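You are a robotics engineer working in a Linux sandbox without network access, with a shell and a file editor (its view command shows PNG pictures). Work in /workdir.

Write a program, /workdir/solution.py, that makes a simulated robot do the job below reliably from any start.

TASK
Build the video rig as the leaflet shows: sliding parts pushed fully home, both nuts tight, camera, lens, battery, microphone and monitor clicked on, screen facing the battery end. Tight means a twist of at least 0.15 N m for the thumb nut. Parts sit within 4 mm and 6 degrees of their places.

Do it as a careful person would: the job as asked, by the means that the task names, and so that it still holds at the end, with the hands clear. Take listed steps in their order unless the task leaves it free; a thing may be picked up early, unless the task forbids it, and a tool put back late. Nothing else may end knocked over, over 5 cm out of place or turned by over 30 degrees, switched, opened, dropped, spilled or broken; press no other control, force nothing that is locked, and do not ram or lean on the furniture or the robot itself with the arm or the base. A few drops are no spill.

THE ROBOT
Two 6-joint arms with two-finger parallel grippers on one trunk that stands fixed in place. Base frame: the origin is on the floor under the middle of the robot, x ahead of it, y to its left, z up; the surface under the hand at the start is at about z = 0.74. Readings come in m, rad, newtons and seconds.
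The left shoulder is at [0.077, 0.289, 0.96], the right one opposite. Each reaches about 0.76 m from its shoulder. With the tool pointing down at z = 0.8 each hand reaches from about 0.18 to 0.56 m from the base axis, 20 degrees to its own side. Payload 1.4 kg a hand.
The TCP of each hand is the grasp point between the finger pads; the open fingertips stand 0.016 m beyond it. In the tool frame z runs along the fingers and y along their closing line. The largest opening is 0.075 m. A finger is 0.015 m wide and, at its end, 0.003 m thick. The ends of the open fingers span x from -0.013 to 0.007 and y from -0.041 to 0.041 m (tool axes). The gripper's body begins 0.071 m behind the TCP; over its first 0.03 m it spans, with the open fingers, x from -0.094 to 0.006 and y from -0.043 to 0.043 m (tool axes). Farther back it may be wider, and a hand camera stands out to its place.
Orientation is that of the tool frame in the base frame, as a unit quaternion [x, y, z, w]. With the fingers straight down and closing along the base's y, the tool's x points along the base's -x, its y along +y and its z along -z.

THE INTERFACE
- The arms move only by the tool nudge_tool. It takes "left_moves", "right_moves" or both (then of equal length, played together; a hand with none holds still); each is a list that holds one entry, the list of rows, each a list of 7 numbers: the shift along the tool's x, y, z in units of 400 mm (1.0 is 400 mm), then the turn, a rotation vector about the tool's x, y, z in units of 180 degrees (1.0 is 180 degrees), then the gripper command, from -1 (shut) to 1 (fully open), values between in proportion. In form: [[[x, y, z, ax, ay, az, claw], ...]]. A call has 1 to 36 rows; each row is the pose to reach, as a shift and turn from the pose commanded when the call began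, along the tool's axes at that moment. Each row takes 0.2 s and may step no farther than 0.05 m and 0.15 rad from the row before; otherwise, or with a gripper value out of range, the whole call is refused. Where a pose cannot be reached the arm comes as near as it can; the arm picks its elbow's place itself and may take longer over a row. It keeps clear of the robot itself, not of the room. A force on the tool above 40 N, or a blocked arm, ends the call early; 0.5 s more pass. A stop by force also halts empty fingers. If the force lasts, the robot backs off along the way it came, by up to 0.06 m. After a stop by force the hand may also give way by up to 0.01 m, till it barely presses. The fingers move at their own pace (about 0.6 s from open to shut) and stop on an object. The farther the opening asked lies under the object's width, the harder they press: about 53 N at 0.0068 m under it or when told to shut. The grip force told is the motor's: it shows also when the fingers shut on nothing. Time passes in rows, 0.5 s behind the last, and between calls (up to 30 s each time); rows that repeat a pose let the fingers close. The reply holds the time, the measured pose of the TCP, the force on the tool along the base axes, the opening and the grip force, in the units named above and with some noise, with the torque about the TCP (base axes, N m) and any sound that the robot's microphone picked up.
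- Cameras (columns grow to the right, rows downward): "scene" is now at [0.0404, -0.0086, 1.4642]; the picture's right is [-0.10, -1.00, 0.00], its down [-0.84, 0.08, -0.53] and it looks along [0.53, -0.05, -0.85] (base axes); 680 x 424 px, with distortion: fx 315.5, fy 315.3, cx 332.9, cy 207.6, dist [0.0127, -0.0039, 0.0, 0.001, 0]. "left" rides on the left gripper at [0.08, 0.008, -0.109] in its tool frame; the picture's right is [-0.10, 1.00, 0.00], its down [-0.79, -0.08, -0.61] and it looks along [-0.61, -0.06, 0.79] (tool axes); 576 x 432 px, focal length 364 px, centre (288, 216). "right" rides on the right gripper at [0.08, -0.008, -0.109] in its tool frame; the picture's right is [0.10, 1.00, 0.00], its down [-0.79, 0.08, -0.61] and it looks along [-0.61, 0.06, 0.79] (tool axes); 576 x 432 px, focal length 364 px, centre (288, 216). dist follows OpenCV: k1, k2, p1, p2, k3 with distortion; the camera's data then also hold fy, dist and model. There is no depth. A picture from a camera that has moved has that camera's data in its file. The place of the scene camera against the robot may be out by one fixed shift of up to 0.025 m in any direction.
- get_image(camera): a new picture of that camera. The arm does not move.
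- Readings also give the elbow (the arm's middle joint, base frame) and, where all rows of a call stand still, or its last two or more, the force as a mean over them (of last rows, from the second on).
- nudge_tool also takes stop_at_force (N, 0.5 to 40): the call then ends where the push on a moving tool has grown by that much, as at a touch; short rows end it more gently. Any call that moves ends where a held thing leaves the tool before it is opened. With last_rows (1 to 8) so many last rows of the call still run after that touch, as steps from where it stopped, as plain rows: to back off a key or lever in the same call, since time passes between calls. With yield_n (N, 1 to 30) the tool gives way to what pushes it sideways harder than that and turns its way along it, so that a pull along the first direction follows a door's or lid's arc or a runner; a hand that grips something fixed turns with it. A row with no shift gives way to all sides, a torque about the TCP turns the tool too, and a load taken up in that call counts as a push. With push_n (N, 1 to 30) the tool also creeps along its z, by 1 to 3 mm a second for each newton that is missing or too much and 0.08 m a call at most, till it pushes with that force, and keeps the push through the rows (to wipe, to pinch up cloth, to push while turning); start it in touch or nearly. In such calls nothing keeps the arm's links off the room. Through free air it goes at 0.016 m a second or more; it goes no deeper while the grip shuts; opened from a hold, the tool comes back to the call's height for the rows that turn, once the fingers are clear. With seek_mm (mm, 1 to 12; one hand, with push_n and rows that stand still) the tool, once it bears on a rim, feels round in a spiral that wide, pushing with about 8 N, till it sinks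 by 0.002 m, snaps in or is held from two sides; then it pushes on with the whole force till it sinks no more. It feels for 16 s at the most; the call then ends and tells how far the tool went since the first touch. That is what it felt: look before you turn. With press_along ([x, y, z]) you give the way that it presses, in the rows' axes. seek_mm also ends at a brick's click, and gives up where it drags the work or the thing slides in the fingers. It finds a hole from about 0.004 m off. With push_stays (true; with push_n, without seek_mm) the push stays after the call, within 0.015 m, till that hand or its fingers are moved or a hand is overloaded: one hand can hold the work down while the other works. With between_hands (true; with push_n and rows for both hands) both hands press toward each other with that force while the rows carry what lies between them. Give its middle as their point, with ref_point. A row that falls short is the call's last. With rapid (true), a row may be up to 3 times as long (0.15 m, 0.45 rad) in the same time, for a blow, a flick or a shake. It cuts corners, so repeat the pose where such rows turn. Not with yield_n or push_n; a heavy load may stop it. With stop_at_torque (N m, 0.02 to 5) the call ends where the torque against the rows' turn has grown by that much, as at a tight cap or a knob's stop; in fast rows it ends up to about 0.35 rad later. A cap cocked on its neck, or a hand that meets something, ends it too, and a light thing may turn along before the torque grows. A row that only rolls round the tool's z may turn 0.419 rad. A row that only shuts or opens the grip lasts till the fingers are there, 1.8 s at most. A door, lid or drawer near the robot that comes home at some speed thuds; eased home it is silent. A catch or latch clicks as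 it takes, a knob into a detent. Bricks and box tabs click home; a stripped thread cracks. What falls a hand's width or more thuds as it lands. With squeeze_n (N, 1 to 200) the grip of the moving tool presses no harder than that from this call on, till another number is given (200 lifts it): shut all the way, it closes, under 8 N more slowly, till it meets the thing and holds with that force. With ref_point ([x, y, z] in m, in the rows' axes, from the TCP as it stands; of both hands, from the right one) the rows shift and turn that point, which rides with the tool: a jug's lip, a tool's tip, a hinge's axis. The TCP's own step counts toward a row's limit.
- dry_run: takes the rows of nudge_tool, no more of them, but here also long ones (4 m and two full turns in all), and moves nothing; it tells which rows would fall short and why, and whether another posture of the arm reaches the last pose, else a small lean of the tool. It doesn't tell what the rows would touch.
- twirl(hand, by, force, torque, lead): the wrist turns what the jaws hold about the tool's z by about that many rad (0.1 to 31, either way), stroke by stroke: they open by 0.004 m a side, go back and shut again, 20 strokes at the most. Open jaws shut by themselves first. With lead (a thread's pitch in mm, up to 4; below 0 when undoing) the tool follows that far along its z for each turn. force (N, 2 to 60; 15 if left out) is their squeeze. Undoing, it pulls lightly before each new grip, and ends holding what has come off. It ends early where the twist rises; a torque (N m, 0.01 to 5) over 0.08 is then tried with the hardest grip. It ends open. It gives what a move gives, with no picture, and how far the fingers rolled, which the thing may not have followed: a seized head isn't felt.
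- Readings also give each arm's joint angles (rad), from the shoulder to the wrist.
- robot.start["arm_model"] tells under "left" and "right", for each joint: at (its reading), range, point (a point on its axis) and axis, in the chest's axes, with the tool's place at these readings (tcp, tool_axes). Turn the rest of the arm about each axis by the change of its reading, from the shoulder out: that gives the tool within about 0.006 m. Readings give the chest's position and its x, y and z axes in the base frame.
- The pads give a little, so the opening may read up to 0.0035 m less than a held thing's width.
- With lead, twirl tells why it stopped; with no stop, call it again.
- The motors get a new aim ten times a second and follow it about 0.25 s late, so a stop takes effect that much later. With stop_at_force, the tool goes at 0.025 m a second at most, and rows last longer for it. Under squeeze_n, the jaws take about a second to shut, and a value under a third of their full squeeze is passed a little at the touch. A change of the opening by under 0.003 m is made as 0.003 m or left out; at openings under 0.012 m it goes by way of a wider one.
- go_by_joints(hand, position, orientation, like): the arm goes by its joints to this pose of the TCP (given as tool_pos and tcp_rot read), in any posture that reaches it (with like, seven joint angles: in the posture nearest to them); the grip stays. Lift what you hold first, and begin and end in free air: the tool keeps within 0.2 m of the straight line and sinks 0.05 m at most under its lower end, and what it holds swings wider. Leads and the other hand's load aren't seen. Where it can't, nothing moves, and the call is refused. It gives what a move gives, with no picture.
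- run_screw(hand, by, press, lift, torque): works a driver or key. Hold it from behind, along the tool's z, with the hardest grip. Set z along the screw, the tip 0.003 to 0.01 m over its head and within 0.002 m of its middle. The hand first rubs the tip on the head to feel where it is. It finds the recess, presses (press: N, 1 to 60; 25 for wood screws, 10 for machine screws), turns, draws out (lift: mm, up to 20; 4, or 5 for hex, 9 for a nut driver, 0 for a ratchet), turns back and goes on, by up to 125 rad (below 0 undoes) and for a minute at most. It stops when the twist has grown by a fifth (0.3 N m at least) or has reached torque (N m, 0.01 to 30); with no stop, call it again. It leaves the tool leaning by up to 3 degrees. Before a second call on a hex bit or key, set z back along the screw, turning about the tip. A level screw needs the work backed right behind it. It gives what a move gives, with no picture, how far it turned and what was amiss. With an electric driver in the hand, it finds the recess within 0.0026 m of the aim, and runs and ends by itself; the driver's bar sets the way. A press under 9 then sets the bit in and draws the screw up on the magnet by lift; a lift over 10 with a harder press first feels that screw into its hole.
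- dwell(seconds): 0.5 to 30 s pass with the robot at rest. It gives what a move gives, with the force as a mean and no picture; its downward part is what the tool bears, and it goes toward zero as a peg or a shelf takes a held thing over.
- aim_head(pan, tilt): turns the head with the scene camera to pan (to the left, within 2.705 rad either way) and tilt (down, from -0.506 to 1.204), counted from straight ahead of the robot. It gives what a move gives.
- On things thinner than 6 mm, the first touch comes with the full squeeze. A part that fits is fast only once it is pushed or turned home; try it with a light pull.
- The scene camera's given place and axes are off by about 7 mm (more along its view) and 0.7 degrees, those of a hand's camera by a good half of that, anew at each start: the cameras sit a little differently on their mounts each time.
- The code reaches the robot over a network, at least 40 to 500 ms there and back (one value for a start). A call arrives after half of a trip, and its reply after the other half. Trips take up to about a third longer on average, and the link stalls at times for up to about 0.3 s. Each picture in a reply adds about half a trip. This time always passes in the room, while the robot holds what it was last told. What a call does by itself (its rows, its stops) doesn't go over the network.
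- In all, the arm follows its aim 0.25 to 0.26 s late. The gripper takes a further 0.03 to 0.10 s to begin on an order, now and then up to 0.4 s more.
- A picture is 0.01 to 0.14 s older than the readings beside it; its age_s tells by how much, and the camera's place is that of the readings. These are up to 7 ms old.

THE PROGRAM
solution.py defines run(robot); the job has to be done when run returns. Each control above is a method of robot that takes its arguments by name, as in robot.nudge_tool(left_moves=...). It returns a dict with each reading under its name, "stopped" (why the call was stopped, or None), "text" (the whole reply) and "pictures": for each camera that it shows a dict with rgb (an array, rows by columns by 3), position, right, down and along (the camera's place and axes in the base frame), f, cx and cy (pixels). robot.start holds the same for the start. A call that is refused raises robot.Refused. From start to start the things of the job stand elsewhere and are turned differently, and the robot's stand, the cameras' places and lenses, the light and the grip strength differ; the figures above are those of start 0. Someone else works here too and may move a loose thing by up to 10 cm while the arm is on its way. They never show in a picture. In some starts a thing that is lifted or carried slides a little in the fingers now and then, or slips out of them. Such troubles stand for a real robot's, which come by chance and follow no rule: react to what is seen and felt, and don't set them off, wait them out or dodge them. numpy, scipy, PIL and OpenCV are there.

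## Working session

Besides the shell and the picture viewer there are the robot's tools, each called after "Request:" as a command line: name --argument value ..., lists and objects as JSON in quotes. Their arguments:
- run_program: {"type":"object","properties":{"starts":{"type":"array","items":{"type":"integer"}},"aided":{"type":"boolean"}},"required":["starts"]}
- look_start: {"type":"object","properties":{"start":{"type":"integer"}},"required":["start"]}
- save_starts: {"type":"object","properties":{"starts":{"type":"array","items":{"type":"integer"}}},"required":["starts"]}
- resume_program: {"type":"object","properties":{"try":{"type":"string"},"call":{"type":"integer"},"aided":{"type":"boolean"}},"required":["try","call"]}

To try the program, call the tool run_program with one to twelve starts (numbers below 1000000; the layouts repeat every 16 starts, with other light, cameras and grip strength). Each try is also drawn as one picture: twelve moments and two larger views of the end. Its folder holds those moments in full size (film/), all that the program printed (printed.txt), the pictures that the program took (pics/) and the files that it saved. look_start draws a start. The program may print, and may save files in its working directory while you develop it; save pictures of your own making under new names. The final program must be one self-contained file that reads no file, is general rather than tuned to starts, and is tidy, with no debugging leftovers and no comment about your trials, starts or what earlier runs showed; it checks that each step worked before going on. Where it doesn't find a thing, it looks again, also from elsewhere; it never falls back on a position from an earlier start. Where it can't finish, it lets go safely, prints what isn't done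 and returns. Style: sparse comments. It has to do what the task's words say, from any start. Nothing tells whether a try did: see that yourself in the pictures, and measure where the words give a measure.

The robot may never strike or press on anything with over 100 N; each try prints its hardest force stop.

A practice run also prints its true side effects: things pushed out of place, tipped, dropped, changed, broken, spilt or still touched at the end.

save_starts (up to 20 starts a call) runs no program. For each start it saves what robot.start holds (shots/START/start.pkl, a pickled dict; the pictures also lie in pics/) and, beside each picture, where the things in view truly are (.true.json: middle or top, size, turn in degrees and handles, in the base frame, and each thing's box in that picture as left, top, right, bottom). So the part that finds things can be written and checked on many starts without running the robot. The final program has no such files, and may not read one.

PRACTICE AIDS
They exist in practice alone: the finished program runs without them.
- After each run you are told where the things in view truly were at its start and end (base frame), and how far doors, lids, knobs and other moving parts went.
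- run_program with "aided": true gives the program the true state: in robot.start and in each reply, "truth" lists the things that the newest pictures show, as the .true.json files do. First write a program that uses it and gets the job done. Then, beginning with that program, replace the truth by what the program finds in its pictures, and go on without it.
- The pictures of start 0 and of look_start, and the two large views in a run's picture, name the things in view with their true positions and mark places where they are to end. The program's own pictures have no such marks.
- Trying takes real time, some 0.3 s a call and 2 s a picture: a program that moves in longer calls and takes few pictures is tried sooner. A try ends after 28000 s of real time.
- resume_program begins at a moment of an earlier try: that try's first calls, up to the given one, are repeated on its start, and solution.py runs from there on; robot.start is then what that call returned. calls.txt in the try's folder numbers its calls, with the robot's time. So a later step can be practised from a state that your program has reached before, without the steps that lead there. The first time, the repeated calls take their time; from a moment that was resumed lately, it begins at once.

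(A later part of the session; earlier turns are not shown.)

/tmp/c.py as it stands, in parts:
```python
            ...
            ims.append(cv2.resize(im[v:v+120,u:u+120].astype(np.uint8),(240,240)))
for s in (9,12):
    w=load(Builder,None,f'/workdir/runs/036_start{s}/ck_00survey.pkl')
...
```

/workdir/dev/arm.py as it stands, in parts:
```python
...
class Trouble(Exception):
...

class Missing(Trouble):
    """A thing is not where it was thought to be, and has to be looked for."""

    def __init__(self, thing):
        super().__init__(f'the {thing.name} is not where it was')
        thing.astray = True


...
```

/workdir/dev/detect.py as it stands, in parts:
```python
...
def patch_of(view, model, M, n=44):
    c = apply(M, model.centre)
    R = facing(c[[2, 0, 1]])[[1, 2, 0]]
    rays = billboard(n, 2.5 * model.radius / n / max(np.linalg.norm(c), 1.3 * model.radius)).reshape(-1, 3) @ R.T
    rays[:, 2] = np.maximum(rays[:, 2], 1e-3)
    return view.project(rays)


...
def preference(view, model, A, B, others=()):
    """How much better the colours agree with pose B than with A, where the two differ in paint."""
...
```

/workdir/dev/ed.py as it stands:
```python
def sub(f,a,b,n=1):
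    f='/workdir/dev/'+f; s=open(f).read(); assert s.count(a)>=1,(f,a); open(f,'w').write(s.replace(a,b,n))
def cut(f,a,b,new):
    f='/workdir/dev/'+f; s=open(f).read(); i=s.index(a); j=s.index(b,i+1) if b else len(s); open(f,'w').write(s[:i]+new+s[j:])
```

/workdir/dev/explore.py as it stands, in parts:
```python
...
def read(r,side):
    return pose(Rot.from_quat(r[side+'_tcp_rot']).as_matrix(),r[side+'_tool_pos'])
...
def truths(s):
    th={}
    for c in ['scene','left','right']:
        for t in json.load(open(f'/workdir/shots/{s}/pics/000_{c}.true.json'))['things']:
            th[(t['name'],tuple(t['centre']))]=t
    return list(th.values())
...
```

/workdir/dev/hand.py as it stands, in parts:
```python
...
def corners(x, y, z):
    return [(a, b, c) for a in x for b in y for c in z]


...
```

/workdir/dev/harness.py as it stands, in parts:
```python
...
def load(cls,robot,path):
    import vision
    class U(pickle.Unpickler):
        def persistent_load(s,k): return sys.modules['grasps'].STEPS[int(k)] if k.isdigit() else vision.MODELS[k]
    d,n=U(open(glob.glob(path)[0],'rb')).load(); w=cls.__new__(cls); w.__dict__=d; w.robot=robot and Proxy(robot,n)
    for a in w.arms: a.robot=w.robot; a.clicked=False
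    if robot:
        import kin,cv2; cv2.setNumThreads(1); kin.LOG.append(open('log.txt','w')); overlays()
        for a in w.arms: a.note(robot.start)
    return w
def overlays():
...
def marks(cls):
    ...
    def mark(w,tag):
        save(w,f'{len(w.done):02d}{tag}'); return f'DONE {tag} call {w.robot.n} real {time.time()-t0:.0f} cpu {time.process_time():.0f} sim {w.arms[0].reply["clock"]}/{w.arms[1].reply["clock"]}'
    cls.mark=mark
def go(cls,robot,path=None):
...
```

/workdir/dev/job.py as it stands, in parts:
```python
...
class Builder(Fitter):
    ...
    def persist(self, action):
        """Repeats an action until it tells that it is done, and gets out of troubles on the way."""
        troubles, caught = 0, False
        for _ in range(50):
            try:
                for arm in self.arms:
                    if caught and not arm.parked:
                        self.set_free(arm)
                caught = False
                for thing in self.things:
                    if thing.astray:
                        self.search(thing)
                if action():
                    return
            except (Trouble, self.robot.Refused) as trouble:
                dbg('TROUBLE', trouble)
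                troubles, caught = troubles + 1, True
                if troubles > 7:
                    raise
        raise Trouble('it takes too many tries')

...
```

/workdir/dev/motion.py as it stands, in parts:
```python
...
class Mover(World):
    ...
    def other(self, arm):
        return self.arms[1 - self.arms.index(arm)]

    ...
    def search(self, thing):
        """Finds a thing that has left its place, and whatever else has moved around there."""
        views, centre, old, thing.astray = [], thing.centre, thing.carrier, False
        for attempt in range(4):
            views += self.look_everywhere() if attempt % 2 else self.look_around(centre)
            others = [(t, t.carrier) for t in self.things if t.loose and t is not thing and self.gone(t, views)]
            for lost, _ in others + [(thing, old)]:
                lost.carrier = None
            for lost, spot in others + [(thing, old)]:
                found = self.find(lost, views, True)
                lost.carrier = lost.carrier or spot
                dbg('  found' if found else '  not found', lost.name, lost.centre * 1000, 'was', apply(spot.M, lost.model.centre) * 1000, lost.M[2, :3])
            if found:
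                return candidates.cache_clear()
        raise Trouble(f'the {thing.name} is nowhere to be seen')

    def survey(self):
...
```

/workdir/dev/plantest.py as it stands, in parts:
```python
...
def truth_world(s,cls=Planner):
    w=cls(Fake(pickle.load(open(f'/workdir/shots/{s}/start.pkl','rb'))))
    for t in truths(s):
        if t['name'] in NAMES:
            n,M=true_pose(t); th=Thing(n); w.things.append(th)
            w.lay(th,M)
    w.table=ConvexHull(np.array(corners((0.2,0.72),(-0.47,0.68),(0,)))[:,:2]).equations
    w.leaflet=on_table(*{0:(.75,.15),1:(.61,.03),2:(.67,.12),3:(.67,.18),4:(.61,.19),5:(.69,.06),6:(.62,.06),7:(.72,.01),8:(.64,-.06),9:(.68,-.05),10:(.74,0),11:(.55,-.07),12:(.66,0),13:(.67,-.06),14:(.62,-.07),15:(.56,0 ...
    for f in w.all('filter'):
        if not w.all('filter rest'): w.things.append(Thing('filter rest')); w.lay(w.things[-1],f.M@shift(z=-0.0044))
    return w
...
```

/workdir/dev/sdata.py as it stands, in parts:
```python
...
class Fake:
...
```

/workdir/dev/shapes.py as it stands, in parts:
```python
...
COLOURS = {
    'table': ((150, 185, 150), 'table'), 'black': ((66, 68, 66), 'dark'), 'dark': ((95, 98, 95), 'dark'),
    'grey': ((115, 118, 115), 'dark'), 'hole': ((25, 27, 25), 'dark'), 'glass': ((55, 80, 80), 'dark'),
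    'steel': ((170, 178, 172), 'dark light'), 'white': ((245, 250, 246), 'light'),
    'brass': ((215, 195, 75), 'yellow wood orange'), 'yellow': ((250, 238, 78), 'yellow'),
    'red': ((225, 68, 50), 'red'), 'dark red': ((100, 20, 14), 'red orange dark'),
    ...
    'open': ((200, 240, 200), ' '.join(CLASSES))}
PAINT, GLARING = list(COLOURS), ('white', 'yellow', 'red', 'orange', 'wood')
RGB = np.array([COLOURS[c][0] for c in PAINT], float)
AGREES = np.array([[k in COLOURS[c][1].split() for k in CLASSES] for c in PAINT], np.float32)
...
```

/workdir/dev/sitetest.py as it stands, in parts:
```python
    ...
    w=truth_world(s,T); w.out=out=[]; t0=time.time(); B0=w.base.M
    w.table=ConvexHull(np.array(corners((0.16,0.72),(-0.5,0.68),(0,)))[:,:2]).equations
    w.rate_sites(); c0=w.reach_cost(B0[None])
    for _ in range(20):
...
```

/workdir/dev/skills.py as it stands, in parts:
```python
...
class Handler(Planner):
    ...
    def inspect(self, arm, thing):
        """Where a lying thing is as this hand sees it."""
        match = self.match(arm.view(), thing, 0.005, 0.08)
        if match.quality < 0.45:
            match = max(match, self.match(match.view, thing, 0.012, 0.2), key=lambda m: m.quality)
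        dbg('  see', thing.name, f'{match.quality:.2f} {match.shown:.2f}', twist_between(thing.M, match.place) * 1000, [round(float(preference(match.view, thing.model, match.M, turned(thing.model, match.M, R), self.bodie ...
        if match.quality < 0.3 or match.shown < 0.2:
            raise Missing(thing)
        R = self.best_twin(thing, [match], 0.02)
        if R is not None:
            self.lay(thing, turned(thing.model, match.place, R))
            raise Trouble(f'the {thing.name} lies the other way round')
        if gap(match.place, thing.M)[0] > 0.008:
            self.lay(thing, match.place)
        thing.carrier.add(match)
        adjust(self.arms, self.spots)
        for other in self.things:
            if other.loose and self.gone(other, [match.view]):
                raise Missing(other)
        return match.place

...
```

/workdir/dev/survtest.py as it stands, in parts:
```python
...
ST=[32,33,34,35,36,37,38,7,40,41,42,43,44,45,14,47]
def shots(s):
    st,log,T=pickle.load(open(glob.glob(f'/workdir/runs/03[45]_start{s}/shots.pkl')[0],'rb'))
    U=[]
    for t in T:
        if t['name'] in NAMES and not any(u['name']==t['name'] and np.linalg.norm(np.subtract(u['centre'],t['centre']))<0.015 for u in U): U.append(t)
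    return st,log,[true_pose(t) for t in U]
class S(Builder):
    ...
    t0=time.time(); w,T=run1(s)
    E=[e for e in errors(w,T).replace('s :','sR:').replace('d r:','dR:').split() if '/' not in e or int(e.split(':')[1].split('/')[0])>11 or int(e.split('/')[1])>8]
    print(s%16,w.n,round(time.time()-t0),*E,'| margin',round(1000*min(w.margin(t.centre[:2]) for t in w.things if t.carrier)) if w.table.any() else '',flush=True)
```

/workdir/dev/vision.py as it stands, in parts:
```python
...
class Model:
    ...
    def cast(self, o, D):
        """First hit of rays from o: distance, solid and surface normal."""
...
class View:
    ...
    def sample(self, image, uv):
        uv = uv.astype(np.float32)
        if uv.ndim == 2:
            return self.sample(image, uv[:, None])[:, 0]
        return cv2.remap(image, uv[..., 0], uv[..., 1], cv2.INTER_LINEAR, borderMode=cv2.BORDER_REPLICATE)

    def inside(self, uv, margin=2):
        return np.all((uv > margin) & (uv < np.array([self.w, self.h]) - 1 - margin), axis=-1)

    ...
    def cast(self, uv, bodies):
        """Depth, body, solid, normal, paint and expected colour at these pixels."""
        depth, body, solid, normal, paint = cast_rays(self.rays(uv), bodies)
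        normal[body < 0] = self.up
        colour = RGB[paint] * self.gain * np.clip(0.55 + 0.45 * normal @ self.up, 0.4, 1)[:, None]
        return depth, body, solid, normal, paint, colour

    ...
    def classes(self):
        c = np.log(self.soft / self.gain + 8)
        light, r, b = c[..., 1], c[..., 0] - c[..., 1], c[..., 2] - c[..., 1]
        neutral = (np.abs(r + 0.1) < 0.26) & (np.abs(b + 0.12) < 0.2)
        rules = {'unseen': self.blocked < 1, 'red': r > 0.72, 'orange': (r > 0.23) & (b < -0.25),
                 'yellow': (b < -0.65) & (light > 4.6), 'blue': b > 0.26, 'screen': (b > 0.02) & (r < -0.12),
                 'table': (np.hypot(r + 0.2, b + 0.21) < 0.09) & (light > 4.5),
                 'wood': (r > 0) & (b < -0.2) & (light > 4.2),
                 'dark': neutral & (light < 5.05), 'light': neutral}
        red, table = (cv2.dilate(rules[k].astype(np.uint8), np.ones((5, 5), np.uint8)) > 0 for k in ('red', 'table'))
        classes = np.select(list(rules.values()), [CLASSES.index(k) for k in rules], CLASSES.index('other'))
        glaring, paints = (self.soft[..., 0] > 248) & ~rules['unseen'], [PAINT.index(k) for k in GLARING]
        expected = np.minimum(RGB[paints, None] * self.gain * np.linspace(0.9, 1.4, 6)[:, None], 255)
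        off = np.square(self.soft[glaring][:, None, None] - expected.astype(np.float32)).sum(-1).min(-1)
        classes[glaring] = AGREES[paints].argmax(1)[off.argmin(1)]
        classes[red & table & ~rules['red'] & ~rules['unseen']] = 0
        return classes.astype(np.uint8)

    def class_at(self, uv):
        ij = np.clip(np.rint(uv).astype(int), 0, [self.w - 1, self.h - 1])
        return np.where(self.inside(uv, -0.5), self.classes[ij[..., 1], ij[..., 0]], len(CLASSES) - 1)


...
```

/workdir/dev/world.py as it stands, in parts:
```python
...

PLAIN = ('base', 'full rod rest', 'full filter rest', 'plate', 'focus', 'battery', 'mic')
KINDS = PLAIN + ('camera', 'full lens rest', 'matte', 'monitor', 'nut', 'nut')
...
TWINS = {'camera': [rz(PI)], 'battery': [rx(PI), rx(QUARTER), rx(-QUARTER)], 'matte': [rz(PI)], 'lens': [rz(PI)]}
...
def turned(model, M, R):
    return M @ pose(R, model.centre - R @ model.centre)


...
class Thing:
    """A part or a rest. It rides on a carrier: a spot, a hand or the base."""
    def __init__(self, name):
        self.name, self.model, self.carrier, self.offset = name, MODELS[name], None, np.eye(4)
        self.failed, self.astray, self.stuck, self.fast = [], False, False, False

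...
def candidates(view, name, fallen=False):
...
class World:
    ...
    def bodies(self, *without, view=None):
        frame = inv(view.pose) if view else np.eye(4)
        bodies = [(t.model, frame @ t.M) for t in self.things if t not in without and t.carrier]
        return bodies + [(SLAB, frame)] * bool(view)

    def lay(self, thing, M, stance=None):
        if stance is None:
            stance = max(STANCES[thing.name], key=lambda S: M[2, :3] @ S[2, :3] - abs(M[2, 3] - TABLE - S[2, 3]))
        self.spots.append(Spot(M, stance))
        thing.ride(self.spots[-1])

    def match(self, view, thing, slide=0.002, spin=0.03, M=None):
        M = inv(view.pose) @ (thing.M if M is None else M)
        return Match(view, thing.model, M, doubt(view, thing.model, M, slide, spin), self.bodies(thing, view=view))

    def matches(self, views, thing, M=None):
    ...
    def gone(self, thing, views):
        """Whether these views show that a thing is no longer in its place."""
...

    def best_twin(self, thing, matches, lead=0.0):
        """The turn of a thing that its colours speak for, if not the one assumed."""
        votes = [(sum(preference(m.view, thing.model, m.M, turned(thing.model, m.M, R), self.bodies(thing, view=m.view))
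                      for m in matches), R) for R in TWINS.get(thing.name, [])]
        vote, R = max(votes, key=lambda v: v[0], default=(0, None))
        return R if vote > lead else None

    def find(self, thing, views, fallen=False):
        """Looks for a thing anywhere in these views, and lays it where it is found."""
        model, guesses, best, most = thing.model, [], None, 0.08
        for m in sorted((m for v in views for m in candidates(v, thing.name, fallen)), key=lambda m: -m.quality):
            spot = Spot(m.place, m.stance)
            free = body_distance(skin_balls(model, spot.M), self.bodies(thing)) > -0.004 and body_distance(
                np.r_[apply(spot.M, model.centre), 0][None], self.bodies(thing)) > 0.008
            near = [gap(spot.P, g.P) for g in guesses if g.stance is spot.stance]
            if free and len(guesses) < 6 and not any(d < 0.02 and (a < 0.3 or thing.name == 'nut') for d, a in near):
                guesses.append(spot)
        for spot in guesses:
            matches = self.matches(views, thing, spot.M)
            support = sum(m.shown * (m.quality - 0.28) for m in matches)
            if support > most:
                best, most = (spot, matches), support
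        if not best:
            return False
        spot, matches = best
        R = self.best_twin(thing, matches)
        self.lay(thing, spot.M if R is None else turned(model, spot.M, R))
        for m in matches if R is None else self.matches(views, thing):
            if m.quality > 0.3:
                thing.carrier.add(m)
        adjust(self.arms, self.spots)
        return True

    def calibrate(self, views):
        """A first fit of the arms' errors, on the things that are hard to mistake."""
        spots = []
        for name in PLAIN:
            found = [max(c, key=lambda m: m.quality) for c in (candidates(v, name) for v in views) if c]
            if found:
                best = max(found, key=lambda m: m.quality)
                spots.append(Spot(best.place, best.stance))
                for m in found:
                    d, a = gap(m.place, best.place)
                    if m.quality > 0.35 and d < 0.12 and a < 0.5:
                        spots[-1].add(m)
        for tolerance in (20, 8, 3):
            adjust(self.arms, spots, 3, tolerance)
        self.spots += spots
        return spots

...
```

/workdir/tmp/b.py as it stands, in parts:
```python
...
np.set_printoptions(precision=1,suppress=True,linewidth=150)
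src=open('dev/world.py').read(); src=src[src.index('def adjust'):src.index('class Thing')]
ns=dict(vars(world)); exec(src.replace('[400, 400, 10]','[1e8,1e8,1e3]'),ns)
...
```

View /tmp/a.png

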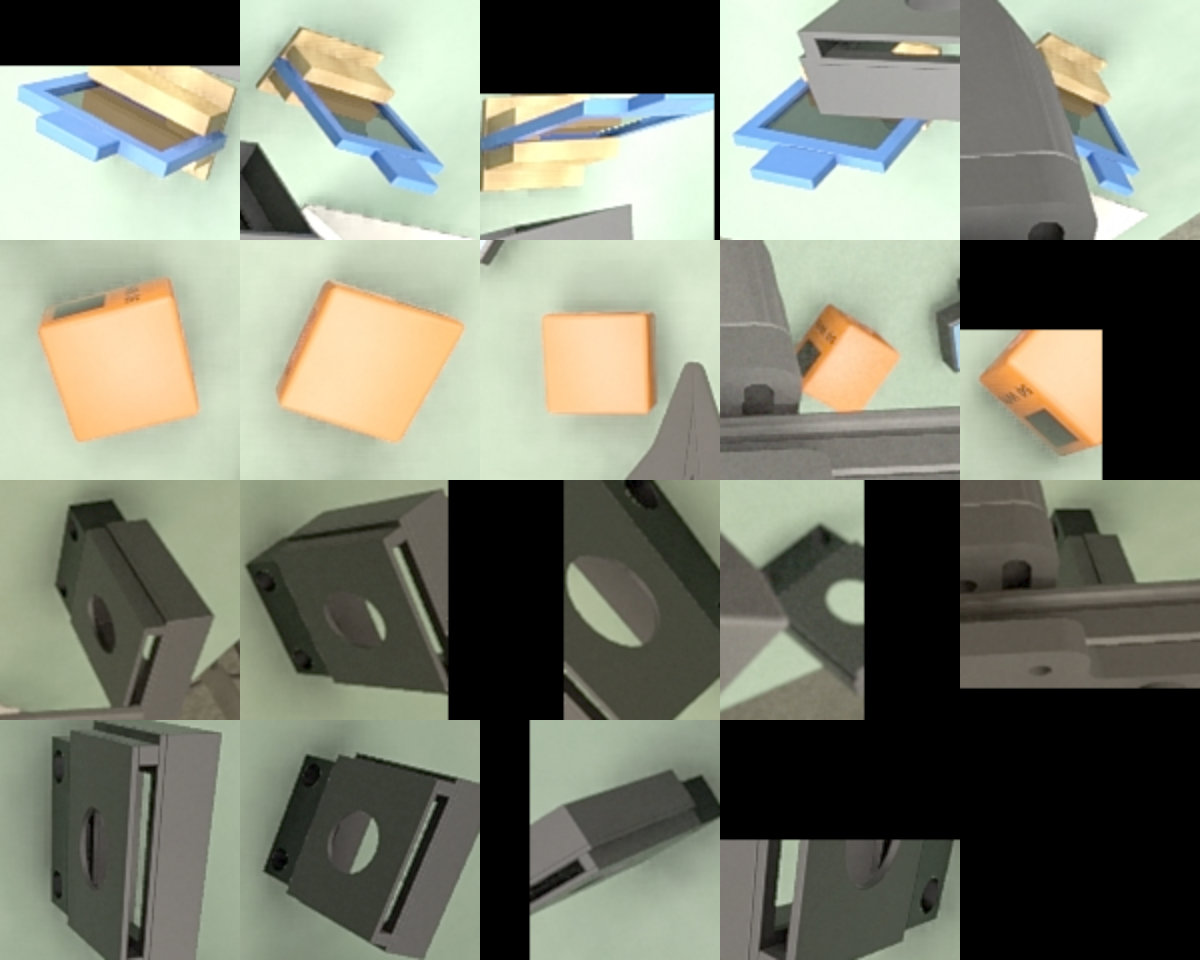

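View /tmp/b.png

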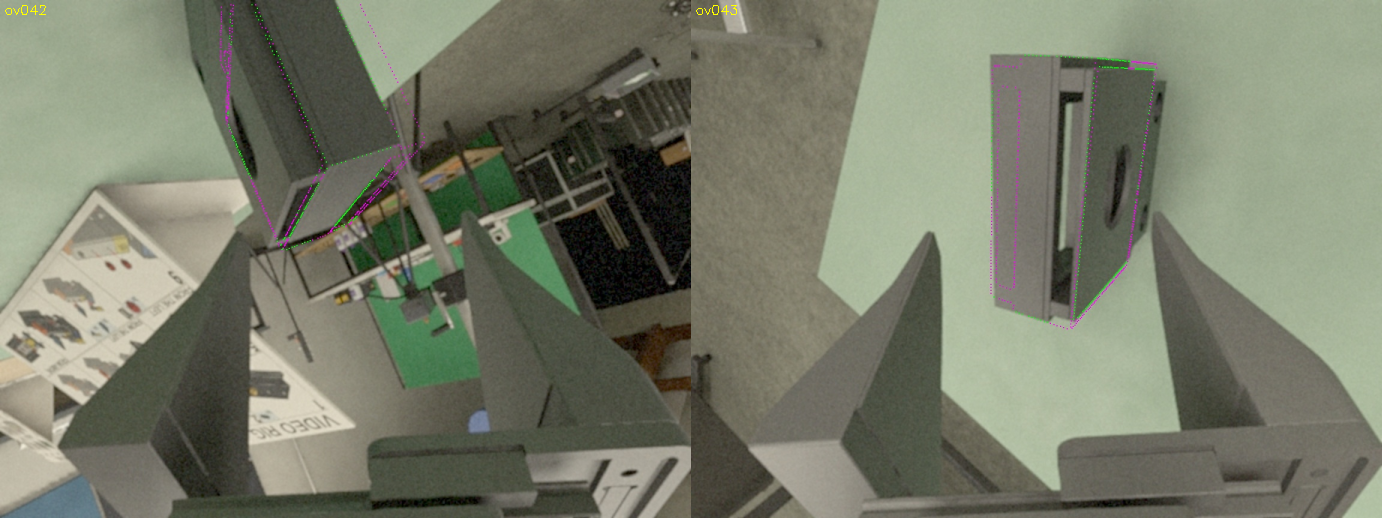

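```bash
cd /workdir/dev; python - <<'E'
from ed import *
cut('world.py',"    def best_twin","    def find(",'''    def best_twin(self, thing, matches, lead=0.0):
        """The turn of a thing that its looks speak for, if not the one assumed."""
        def vote(m, R):
            if thing.name == 'matte':
                return (self.match(m.view, thing, 0.005, 0.08, turned(thing.model, m.place, R)).quality - m.quality) / 5
            return preference(m.view, thing.model, m.M, turned(thing.model, m.M, R), self.bodies(thing, view=m.view))

        votes = [(sum(vote(m, R) for m in matches), R) for R in TWINS.get(thing.name, [])]
        most, R = max(votes, key=lambda v: v[0], default=(0, None))
        return R if most > lead else None

''')
E
cat > /tmp/e.py <<'E'
exec(open('/tmp/c.py').read().split('for s in (9,12)')[0])
for s,name in ((32,'full filter rest'),(32,'full rod rest'),(7,'battery')):
    st,log,T=shots(s); w=S(Fake(st)); w.log=log[:2]; w.n=0; w.take_stock=lambda v:(setattr(w,'views',v),1/0)
    try: w.survey()
    except ZeroDivisionError: pass
    M=[M for n,M in T if name.endswith(n)and len(n)>6][0]; t=Thing(name)
    for m in sorted(w.matches(w.views,t,M),key=lambda m:m.colours)[:2]:
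        v=m.view; uv=patch_of(v,t.model,m.M,60); uv=uv[v.inside(uv,2)]; d,b,_,_,pa,_=v.cast(uv,[(t.model,m.M)]); c=v.class_at(uv); px=v.sample(v.soft,uv)
        print(name,v.gain,[(PAINT[p],CLASSES[k],int(i.sum()),np.median(px[i],0).astype(int).tolist()) for p in np.unique(pa) for k in range(10) for i in [(pa==p)&(c==k)] if i.sum()>25])
E
export OMP_NUM_THREADS=1 OPENBLAS_NUM_THREADS=1; python /tmp/e.py | tr -d "',"
```

```text
full filter rest [1.32 1.26 1.29] [(table table 514 [199 236 196]) (table dark 510 [132 132 128]) (table light 225 [237 254 235]) (blue blue 53 [60 96 157]) (blue screen 48 [131 198 248]) (wood orange 87 [253 234 146]) (wood wood 107 [243 213 140])]
full filter rest [0.86 0.85 0.89] [(table table 545 [117 143 120]) (table dark 595 [38 41 38]) (blue dark 40 [39 41 38]) (wood dark 121 [37 40 36]) (wood wood 116 [127 103 59]) (tint dark 53 [39 41 38])]
full rod rest [1.43 1.35 1.41] [(table table 1289 [224 254 220]) (table dark 262 [128 127 108]) (table light 297 [234 254 231]) (steel dark 50 [177 177 153]) (steel light 95 [239 237 229]) (steel wood 64 [248 238 228]) (wood wood 277 [254 254 193])]
full rod rest [1.32 1.26 1.29] [(table table 580 [194 228 190]) (table dark 217 [65 69 59]) (table light 1521 [247 254 243]) (table wood 36 [248 254 242]) (steel light 113 [241 238 229]) (wood wood 155 [254 254 211])]
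battery [1.14 1.07 1.07] [(table table 366 [183 209 170]) (table dark 934 [139 137 131]) (black dark 102 [133 129 125]) (orange dark 264 [139 137 131]) (orange orange 183 [234 134 78]) (orange wood 144 [253 196 134])]
battery [1.27 1.17 1.18] [(table table 1944 [177 197 161]) (table dark 78 [144 141 110]) (orange orange 487 [254 180 107]) (orange wood 653 [254 194 131])]
```

```bash
cd /workdir/dev; python - <<'E'
from ed import *
cut('vision.py',"        glaring, paints = ","        classes[red & table & ","")
sub('shapes.py',"PAINT, GLARING = list(COLOURS), ('white', 'yellow', 'red', 'orange', 'wood')\n","PAINT = list(COLOURS)\n")
cut('vision.py',"        rules = {'unseen'","                 'dark': neutral","""        # A channel at the top of its range is brighter than it shows.
        full_r, full_g, full_b = np.moveaxis(self.soft > 246, -1, 0)
        rules = {'unseen': self.blocked < 1, 'red': r > 0.72, 'orange': (r > 0.23 - 0.1 * full_r) & (b < -0.25),
                 'yellow': (b < -0.65) & (light > 4.6), 'blue': (b > 0.26) | full_b & (r < -0.38),
                 'screen': (b > 0.02) & (r < -0.12),
                 'table': (np.hypot(r + 0.2, b + 0.21) < 0.09 + 0.07 * (full_g & ~full_r)) & (light > 4.5),
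                 'wood': ((r > 0) | full_r) & (b < -0.2 + 0.05 * full_g) & (light > 4.2),
""")
E
cat > /tmp/f.py <<'E'
import sys; sys.path.insert(0,'/workdir/dev')
from survtest import *
out={}
for s in ST: out[s%16]=shots(s)[2]; print(s%16,len(out[s%16]),end='; ')
pickle.dump(out,open('/workdir/dev/truths16.pkl','wb'))
E
export OMP_NUM_THREADS=1 OPENBLAS_NUM_THREADS=1; python /tmp/f.py; sed -i "s|    E=\[e for e|    pickle.dump((w.table,w.leaflet,[a.errors for a in w.arms]),open(f'/workdir/tmp/map{s%16}.pkl','wb'))\n    E=[e for e|" survtest.py; (python survtest.py 0 1 2 3 4 5 6 7 > /tmp/s0 2>&1 &  python survtest.py 8 9 10 11 12 13 14 15 > /tmp/s1 2>&1; wait); cat /tmp/s0 /tmp/s1 | cut -d'|' -f1 | tr '\n' ';'
```

```text
0 17; 1 17; 2 17; 3 17; 4 17; 5 17; 6 17; 7 17; 8 17; 9 17; 10 17; 11 17; 12 17; 13 17; 14 17; 15 17; 0 2 48 ;1 2 52 ;2 2 55 ;3 2 50 ;4 2 49 ;5 2 61 ;6 2 52 ;7 2 57 ;8 2 53 ;9 2 52 ;10 2 53 ;11 2 51 ;12 2 57 ;13 2 57 ;14 4 67 ;15 2 60 ;
```

```bash
cd /workdir/dev; python - <<'E'
from ed import *
sub('harness.py',"cpu {time.process_time():.0f} sim {w.arms[0].reply[\"clock\"]}/{w.arms[1].reply[\"clock\"]}","cpu {time.process_time():.0f} mem {__import__(\"resource\").getrusage(0).ru_maxrss>>10} sim {max(a.reply[\"clock\"] for a in w.arms):.0f}")
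sub('harness.py',"DONE {tag} call {w.robot.n} ","DONE {tag} ")
sub('arm.py',"class Missing(Trouble):",'''class Hopeless(Trouble):
    """A trouble that another try would not mend."""


class Missing(Trouble):''')
sub('motion.py',"raise Trouble(f'the {thing.name} is nowhere","raise Hopeless(f'the {thing.name} is nowhere")
sub('job.py',"if troubles > 7:","if troubles > 7 or isinstance(trouble, Hopeless):")
cut('plantest.py',"    for t in truths(s):","    return w","""    for n,M in pickle.load(open('/workdir/dev/truths16.pkl','rb'))[s]:
        th=Thing(n); w.things.append(th); w.lay(th,M)
    w.table,w.leaflet,_=pickle.load(open(f'/workdir/tmp/map{s}.pkl','rb'))
""")
sub('sitetest.py',"    w.table=ConvexHull(np.array(corners((0.16,0.72),(-0.5,0.68),(0,)))[:,:2]).equations\n","")
E
awk '$1>=83 && $1<=95' ../runs/036_start8/log.txt | cut -c1-110;  awk '$1>=221 && $1<=231' ../runs/036_start10/log.txt | cut -c1-110 | tail -4
export OMP_NUM_THREADS=1 OPENBLAS_NUM_THREADS=1; (python sitetest.py 0 1 2 3 4 5 6 7 > /tmp/s0 2>&1 &  python sitetest.py 8 9 10 11 12 13 14 15 > /tmp/s1 2>&1; wait); cat /tmp/s0 /tmp/s1 | tr -d '[],' | sed 's/0\.0//g'
```

```text
83   see focus 0.70 0.97 [-0.1 -0.5  0.4  3.6  5.6  1.6] []
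83 site 7.0 inf [451.  91.  -0.] [460. 120.  40.] []
87   see base 0.74 0.94 [-2.3 -0.6  0.5 -1.1  6.7  3.1] []
87 TROUBLE the lens rest is not where it was
94   not found lens rest [313.2  45.3 746.5] was [313.2  45.3 746.5] [0. 0. 1.]
227 focus left 1.6 [529.5 116.6 753. ] 38
231   see focus 0.38 1.00 [ 0.1  2.1  1.3 -1.3 -1.1 -2.8] []
231     [ov12]
231 TROUBLE the nut is not where it was
0 541 92 -150 440 -100 -40 inf->15.8 8s >mic >cam D D D D D D 
    rod:l rod:l foc:ll cam:rr len:l mat:l0.4 bat:rrr fil:FAIL pla:rr nut:r nut:FAIL mic:r mon:rrr0.2
1 358 -113 98 340 -80 -120 27.1->1.6 9s >foc >mat D D D D D 
    rod:l rod:ll foc:l cam:rrr len:l0.6 mat:l bat:rrr fil:l0.2 pla:r nut:l nut:rr mic:rr0.2 mon:rrr
2 490 93 -130 420 -80 -90 inf->2.4 8s >mon >cam D D D D 
    rod:l rod:l foc:l0.2 cam:rr len:l mat:ll bat:rrr fil:l0.2 pla:rr nut:r nut:r mic:rr0.2 mon:rr0.2
3 435 81 74 400 80 50 23.8->5.5 6s >cam D 
    rod:l rod:l foc:rr cam:lll len:rr mat:ll bat:rll fil:l0.2 pla:r0.4 nut:l nut:ll mic:rrl mon:rrl0.2
4 379 80 -85 380 0 -90 5.1->2.2 7s >bat D D 
    rod:l rod:l foc:ll cam:rrr len:l0.6 mat:l bat:rr fil:l0.4 pla:r0.2 nut:l nut:l mic:rl0.3 mon:rrrr0.2
5 452 -47 -98 420 -120 -40 inf->4.9 7s D D D 
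    rod:l rod:l foc:rl0.7 cam:rrr len:l mat:l bat:rr fil:l0.5 pla:r nut:r nut:lr mic:rr mon:rrr0.2
6 377 140 98 360 0 -90 inf->0.8 10s >bat D D D D D D D 
    rod:l rod:l foc:l cam:lll len:l0.7 mat:l0.6 bat:r fil:l0.2 pla:r0.2 nut:l nut:ll mic:rll mon:rrr0.2
7 388 -17 18 420 -40 -40 inf->6.1 5s D D 
    rod:l rod:l foc:l*l cam:rrr len:l mat:l bat:rr fil:l0.2 pla:r0.2 nut:l nut:rr mic:llr mon:rrr0.2
8 452 90 0 460 100 30 inf->4.4 6s >len D 
    rod:l rod:l foc:r cam:rll len:r mat:l bat:rll0.1 fil:l0.2 pla:rr0.4 nut:l nut:l mic:rl mon:FAIL
9 409 -37 -111 380 -100 -80 6.->3.1 6s >len D D 
    rod:l rod:l foc:l0.2 cam:rrr len:l mat:l*l bat:rr fil:l0.2 pla:r nut:l0.4 nut:r0.6 mic:ll mon:rrr
10 377 -79 19 400 -80 -50 inf->7.4 6s D D D 
    rod:l rod:l foc:ll cam:rrr len:l mat:l bat:rrr fil:l0.1 pla:r nut:lr nut:lr mic:rr mon:rrr0.2
11 300 -111 76 340 -80 -120 27.4->1.8 11s >foc >nut D D D D D D 
    rod:l rod:l foc:l cam:r len:l0.2 mat:l*l bat:rrr fil:l0.2 pla:r nut:l nut:rmonitorrr mic:rrl mon:rr
12 492 -105 -45 420 -120 -40 inf->1.9 6s >len D D 
    rod:l rod:l foc:l cam:rrr len:l mat:l bat:rrr fil:l0.5 pla:r nut:r nut:r mic:rrr mon:rrr0.2
13 430 81 23 400 60 50 8.9->5.8 7s >nut D D 
    rod:l rod:l foc:ll cam:rll len:rr mat:lr bat:rr0.4 fil:l0.2 pla:r0.2 nut:l nut:FAIL mic:rrr mon:rll0.2
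14 387 85 -89 356 15 -96 3.8->0.8 9s >foc >bat D D 
    rod:l rod:l foc:l cam:rrr len:FAIL mat:l0.4 bat:ll fil:l0.2 pla:r0.8 nut:l nut:rl mic:rr0.4 mon:rrr0.2
15 445 122 162 360 0 -120 inf->0.6 7s >len D D D D 
    rod:l rod:l foc:l0.2 cam:FAIL len:l mat:l0.4 bat:rrr fil:l0.2 pla:r0.2 nut:l nut:r0.1 mic:rl mon:rrr
```

```bash
cd /workdir/dev; python - <<'E'
from ed import *
sub('world.py',"self.failed, self.astray, self.stuck, self.fast = [], False, False, False","self.failed = []\n        self.astray = self.elusive = self.stuck = self.fast = False")
sub('motion.py',"""            if found:
                return candidates.cache_clear()
        raise Hopeless(f'the {thing.name} is nowhere to be seen')""","""            if found:
                break
        candidates.cache_clear()
        if thing.elusive and not found:
            raise Hopeless(f'the {thing.name} is nowhere to be seen')
        thing.elusive = not found""")
sub('skills.py',"if other.loose and self.gone(","if other.loose and other is not thing and not other.elusive and self.gone(")
E
python mont.py /tmp/b.png 2 0.8 1 ../runs/036_start8/pics/08[67]*t.png ../runs/036_start8/pics/09[0-1]*t.png
```

```text
[ WARN:0@0.034] global loadsave.cpp:275 findDecoder imread_('../runs/036_start8/pics/09[0-1]*t.png'): can't open/read file: check file path/integrity
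Traceback (most recent call last):
  File "/workdir/dev/mont.py", line 7, in <module>
    if rot&1: im=im[::-1,::-1]
                 ~~^^^^^^^^^^^
TypeError: 'NoneType' object is not subscriptable
```

View /tmp/b.png

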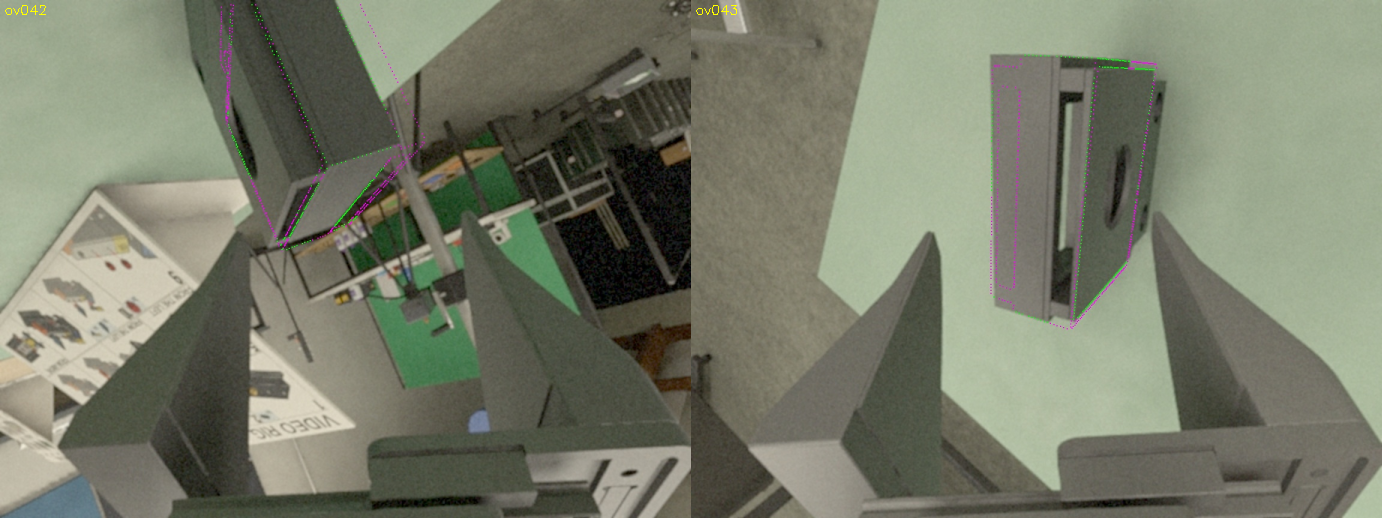

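Request:
run_program --starts '[10,12,9,11,2,7]' --aided true

```text
start 10: the program ran to its end; ended at 1369 s after 569 calls; force stops 0; side effects: none; picture: runs/037_start10/film.png
truly, at the start (base frame, m): rig base middle [0.377, -0.079, 0.769], turned 19.0 degrees; support rod middle [0.355, 0.291, 0.759], turned -179.0 degrees; support rod middle [0.405, 0.291, 0.759], turned -179.0 degrees; focus unit middle [0.592, 0.191, 0.774], turned -177.0 degrees; matte box middle [0.509, 0.29, 0.794], turned 5.0 degrees; filter frame middle [0.437, 0.467, 0.795], turned -76.0 degrees; top plate middle [0.311, -0.283, 0.749], turned 68.0 degrees; box camera middle [0.5, -0.244, 0.769], turned 96.0 degrees; camera lens middle [0.392, 0.119, 0.77], turned 175.0 degrees; rig battery middle [0.577, -0.388, 0.756], turned 61.0 degrees; thumb nut middle [0.58, 0.069, 0.748], turned 98.0 degrees; thumb nut middle [0.596, 0.016, 0.748], turned 120.0 degrees; camera microphone middle [0.59, -0.157, 0.755], turned -94.0 degrees; camera monitor middle [0.341, -0.475, 0.752], turned 138.0 degrees; rod rest middle [0.38, 0.291, 0.749], turned -89.0 degrees; filter rest middle [0.437, 0.467, 0.755], turned -76.0 degrees
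truly, at the end (base frame, m): rig base middle [0.399, -0.083, 0.769], turned -50.0 degrees; support rod middle [0.349, 0.024, 0.771], turned -39.0 degrees; support rod middle [0.302, -0.015, 0.771], turned -61.0 degrees; focus unit middle [0.329, -0.023, 0.792], turned -50.0 degrees; matte box middle [0.509, 0.29, 0.794], turned 5.0 degrees; filter frame middle [0.437, 0.467, 0.795], turned -76.0 degrees; top plate middle [0.311, -0.283, 0.749], turned 68.0 degrees; box camera middle [0.378, -0.058, 0.831], turned -50.0 degrees; camera lens middle [0.288, 0.049, 0.782], turned 139.0 degrees; rig battery middle [0.577, -0.388, 0.756], turned 61.0 degrees; camera microphone middle [0.59, -0.157, 0.755], turned -94.0 degrees; camera monitor middle [0.341, -0.475, 0.752], turned 138.0 degrees; filter rest middle [0.437, 0.467, 0.755], turned -76.0 degrees; rod rest middle [0.38, 0.291, 0.749], turned -89.0 degrees
Stopped there is no way to take the lens

start 12: the program ran to its end; ended at 2098 s after 1155 calls; force stops 0; side effects: none; picture: runs/037_start12/film.png
truly, at the start (base frame, m): rig base middle [0.492, -0.105, 0.769], turned -45.0 degrees; support rod middle [0.25, 0.216, 0.759], turned -174.0 degrees; support rod middle [0.3, 0.221, 0.759], turned -174.0 degrees; focus unit middle [0.435, 0.246, 0.774], turned -144.0 degrees; matte box middle [0.418, 0.092, 0.794], turned 165.0 degrees; filter frame middle [0.47, 0.384, 0.795], turned -66.0 degrees; top plate middle [0.52, -0.282, 0.749], turned 8.0 degrees; box camera middle [0.357, -0.334, 0.769], turned 99.0 degrees; camera lens middle [0.291, -0.031, 0.77], turned 154.0 degrees; rig battery middle [0.323, -0.477, 0.756], turned 174.0 degrees; thumb nut middle [0.25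, -0.173, 0.748], turned -13.0 degrees; thumb nut middle [0.41, -0.448, 0.748], turned -156.0 degrees; camera microphone middle [0.538, -0.534, 0.755], turned 44.0 degrees; camera monitor middle [0.49, -0.385, 0.752], turned -111.0 degrees; filter rest middle [0.47, 0.384, 0.755], turned -66.0 degrees; rod rest middle [0.275, 0.218, 0.749], turned -84.0 degrees
truly, at the end (base frame, m): rig base middle [0.414, -0.082, 0.769], turned -102.0 degrees; support rod middle [0.25, 0.216, 0.759], turned -174.0 degrees; support rod middle [0.3, 0.221, 0.759], turned -174.0 degrees; focus unit middle [0.341, 0.444, 0.774], turned 0.0 degrees; matte box middle [0.533, 0.293, 0.794], turned 157.0 degrees; filter frame middle [0.47, 0.384, 0.795], turned -66.0 degrees; top plate middle [0.52, -0.282, 0.749], turned 8.0 degrees; box camera middle [0.357, -0.334, 0.769], turned 99.0 degrees; camera lens middle [0.489, 0.479, 0.764], turned -90.0 degrees; rig battery middle [0.323, -0.477, 0.756], turned 174.0 degrees; thumb nut middle [0.25, -0.173, 0.748], turned -13.0 degrees; thumb nut middle [0.41, -0.448, 0.748], turned -156.0 degrees; camera microphone middle [0.538, -0.534, 0.755], turned 44.0 degrees; camera monitor middle [0.49, -0.385, 0.752], turned -111.0 degrees; rod rest middle [0.275, 0.218, 0.749], turned -84.0 degrees; filter rest middle [0.47, 0.384, 0.755], turned -66.0 degrees
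Stopped it takes too many tries

start 9: the program ran to its end; ended at 1441 s after 604 calls; force stops 0; side effects: none; picture: runs/037_start9/film.png
truly, at the start (base frame, m): rig base middle [0.409, -0.037, 0.769], turned -111.0 degrees; support rod middle [0.309, 0.387, 0.759], turned -160.0 degrees; support rod middle [0.356, 0.404, 0.759], turned -160.0 degrees; focus unit middle [0.492, 0.134, 0.774], turned 129.0 degrees; matte box middle [0.699, 0.367, 0.794], turned -152.0 degrees; filter frame middle [0.453, 0.334, 0.795], turned -80.0 degrees; top plate middle [0.501, -0.251, 0.749], turned 178.0 degrees; box camera middle [0.274, -0.262, 0.769], turned 60.0 degrees; camera lens middle [0.365, 0.131, 0.77], turned 173.0 degrees; rig battery middle [0.516, -0.419, 0.756], turned -120.0 degrees; thumb nut middle [0.358, 0.239, 0.748], turned 160.0 degrees; thumb nut middle [0.586, -0.191, 0.748], turned 83.0 degrees; camera microphone middle [0.578, -0.041, 0.755], turned -100.0 degrees; camera monitor middle [0.408, -0.374, 0.752], turned 21.0 degrees; rod rest middle [0.332, 0.395, 0.749], turned -70.0 degrees; filter rest middle [0.453, 0.334, 0.755], turned -80.0 degrees
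truly, at the end (base frame, m): rig base middle [0.388, -0.089, 0.769], turned -68.0 degrees; support rod middle [0.374, 0.029, 0.771], turned -69.0 degrees; support rod middle [0.317, 0.005, 0.771], turned -48.0 degrees; focus unit middle [0.341, -0.01, 0.792], turned -68.0 degrees; matte box middle [0.699, 0.367, 0.794], turned -152.0 degrees; filter frame middle [0.453, 0.334, 0.795], turned -80.0 degrees; top plate middle [0.501, -0.251, 0.749], turned 178.0 degrees; camera lens middle [0.338, 0.036, 0.787], turned 144.0 degrees; rig battery middle [0.516, -0.419, 0.756], turned -120.0 degrees; thumb nut middle [0.358, 0.239, 0.748], turned 160.0 degrees; thumb nut middle [0.586, -0.191, 0.748], turned 83.0 degrees; camera microphone middle [0.578, -0.041, 0.755], turned -100.0 degrees; camera monitor middle [0.408, -0.374, 0.752], turned 21.0 degrees; rod rest middle [0.331, 0.395, 0.749], turned -69.0 degrees; filter rest middle [0.453, 0.334, 0.755], turned -80.0 degrees
Stopped the lens is nowhere to be seen

start 11: the program ran to its end; ended at 3585 s after 1512 calls; force stops 0; side effects: none; picture: runs/037_start11/film.png
truly, at the start (base frame, m): rig base middle [0.3, -0.111, 0.769], turned 76.0 degrees; support rod middle [0.221, 0.311, 0.759], turned 169.0 degrees; support rod middle [0.27, 0.302, 0.759], turned 169.0 degrees; focus unit middle [0.481, 0.134, 0.774], turned 103.0 degrees; matte box middle [0.645, 0.269, 0.794], turned 164.0 degrees; filter frame middle [0.506, 0.434, 0.795], turned -58.0 degrees; top plate middle [0.449, -0.464, 0.749], turned 157.0 degrees; box camera middle [0.25, -0.27, 0.784], turned -90.0 degrees; camera lens middle [0.252, 0.109, 0.77], turned 142.0 degrees; rig battery middle [0.452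, -0.313, 0.756], turned 66.0 degrees; thumb nut middle [0.388, 0.024, 0.748], turned -110.0 degrees; camera microphone middle [0.49, -0.115, 0.755], turned 94.0 degrees; camera monitor middle [0.255, -0.397, 0.752], turned 34.0 degrees; rod rest middle [0.245, 0.306, 0.749], turned -101.0 degrees; filter rest middle [0.506, 0.434, 0.755], turned -58.0 degrees
truly, at the end (base frame, m): rig base middle [0.342, -0.083, 0.769], turned -117.0 degrees; support rod middle [0.421, 0.008, 0.771], turned -121.0 degrees; support rod middle [0.366, 0.032, 0.771], turned -121.0 degrees; focus unit middle [0.37, 0.006, 0.792], turned -117.0 degrees; matte box middle [0.42, 0.072, 0.811], turned -117.0 degrees; filter frame middle [0.415, 0.061, 0.837], turned -117.0 degrees; top plate middle [0.356, -0.054, 0.866], turned -117.0 degrees; box camera middle [0.356, -0.054, 0.831], turned -117.0 degrees; camera lens middle [0.391, 0.016, 0.827], turned 153.0 degrees; rig battery middle [0.322, -0.12, 0.817], turned -117.0 degrees; camera microphone middle [0.392, 0.015, 0.891], turned -117.0 degrees; camera monitor middle [0.325, -0.115, 0.9], turned -117.0 degrees; rod rest middle [0.245, 0.306, 0.749], turned -101.0 degrees; filter rest middle [0.506, 0.434, 0.755], turned -58.0 degrees

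start 2: the program ran to its end; ended at 1745 s after 1151 calls; force stops 0; side effects: none; picture: runs/037_start2/film.png
truly, at the start (base frame, m): rig base middle [0.49, 0.093, 0.769], turned -130.0 degrees; support rod middle [0.275, 0.323, 0.759], turned -155.0 degrees; support rod middle [0.32, 0.344, 0.759], turned -155.0 degrees; focus unit middle [0.449, 0.269, 0.774], turned -91.0 degrees; matte box middle [0.595, 0.301, 0.794], turned 150.0 degrees; filter frame middle [0.44, 0.43, 0.795], turned -118.0 degrees; top plate middle [0.676, -0.383, 0.749], turned 118.0 degrees; box camera middle [0.402, -0.247, 0.769], turned -26.0 degrees; camera lens middle [0.29, -0.008, 0.77], turned -172.0 degrees; rig battery middle [0.271, -0.273, 0.756], turned -86.0 degrees; thumb nut middle [0.259, -0.341, 0.748], turned -29.0 degrees; thumb nut middle [0.529, -0.071, 0.748], turned 35.0 degrees; camera microphone middle [0.319, -0.437, 0.755], turned 170.0 degrees; camera monitor middle [0.377, -0.124, 0.752], turned 9.0 degrees; rod rest middle [0.298, 0.334, 0.749], turned -65.0 degrees; filter rest middle [0.44, 0.43, 0.755], turned -118.0 degrees
truly, at the end (base frame, m): rig base middle [0.434, -0.07, 0.769], turned -90.0 degrees; support rod middle [0.275, 0.323, 0.759], turned -155.0 degrees; support rod middle [0.32, 0.344, 0.759], turned -155.0 degrees; focus unit middle [0.449, 0.269, 0.774], turned -91.0 degrees; matte box middle [0.595, 0.301, 0.794], turned 150.0 degrees; filter frame middle [0.44, 0.43, 0.795], turned -118.0 degrees; top plate middle [0.676, -0.383, 0.749], turned 118.0 degrees; box camera middle [0.533, -0.274, 0.785], turned -25.0 degrees; camera lens middle [0.29, -0.008, 0.77], turned -172.0 degrees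; rig battery middle [0.271, -0.273, 0.756], turned -86.0 degrees; thumb nut middle [0.259, -0.341, 0.748], turned -29.0 degrees; thumb nut middle [0.529, -0.071, 0.748], turned 35.0 degrees; camera microphone middle [0.319, -0.437, 0.755], turned 170.0 degrees; camera monitor middle [0.474, -0.452, 0.782], turned -135.0 degrees; rod rest middle [0.298, 0.334, 0.749], turned -65.0 degrees; filter rest middle [0.44, 0.43, 0.755], turned -118.0 degrees
Stopped it takes too many tries

start 7: the program ran to its end; ended at 1552 s after 676 calls; force stops 0; side effects: none; picture: runs/037_start7/film.png
truly, at the start (base frame, m): rig base middle [0.388, -0.017, 0.769], turned 18.0 degrees; support rod middle [0.328, 0.334, 0.759], turned -172.0 degrees; support rod middle [0.377, 0.341, 0.759], turned -172.0 degrees; focus unit middle [0.662, 0.322, 0.774], turned -146.0 degrees; matte box middle [0.526, 0.291, 0.794], turned -15.0 degrees; filter frame middle [0.516, 0.465, 0.795], turned -60.0 degrees; top plate middle [0.545, -0.201, 0.749], turned -19.0 degrees; box camera middle [0.38, -0.215, 0.769], turned 171.0 degrees; camera lens middle [0.409, 0.153, 0.77], turned -160.0 degrees; rig battery middle [0.438, -0.337, 0.756], turned -171.0 degrees; thumb nut middle [0.611, -0.091, 0.748], turned 102.0 degrees; thumb nut middle [0.527, 0.147, 0.748], turned -92.0 degrees; camera microphone middle [0.623, 0.027, 0.755], turned 108.0 degrees; camera monitor middle [0.541, -0.417, 0.752], turned -116.0 degrees; rod rest middle [0.353, 0.338, 0.749], turned -82.0 degrees; filter rest middle [0.516, 0.465, 0.755], turned -60.0 degrees
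truly, at the end (base frame, m): rig base middle [0.418, -0.039, 0.769], turned -49.0 degrees; support rod middle [0.368, 0.066, 0.771], turned -69.0 degrees; support rod middle [0.322, 0.026, 0.771], turned -16.0 degrees; focus unit middle [0.348, 0.019, 0.792], turned -49.0 degrees; matte box middle [0.526, 0.291, 0.794], turned -15.0 degrees; filter frame middle [0.524, 0.466, 0.795], turned -60.0 degrees; top plate middle [0.545, -0.201, 0.749], turned -19.0 degrees; box camera middle [0.397, -0.015, 0.831], turned -49.0 degrees; camera lens middle [0.33, 0.063, 0.787], turned 144.0 degrees; rig battery middle [0.438, -0.337, 0.756], turned -171.0 degrees; camera monitor middle [0.541, -0.417, 0.752], turned -116.0 degrees; rod rest middle [0.353, 0.338, 0.749], turned -82.0 degrees; filter rest middle [0.518, 0.465, 0.755], turned -60.0 degrees
Stopped the lens is nowhere to be seen
```

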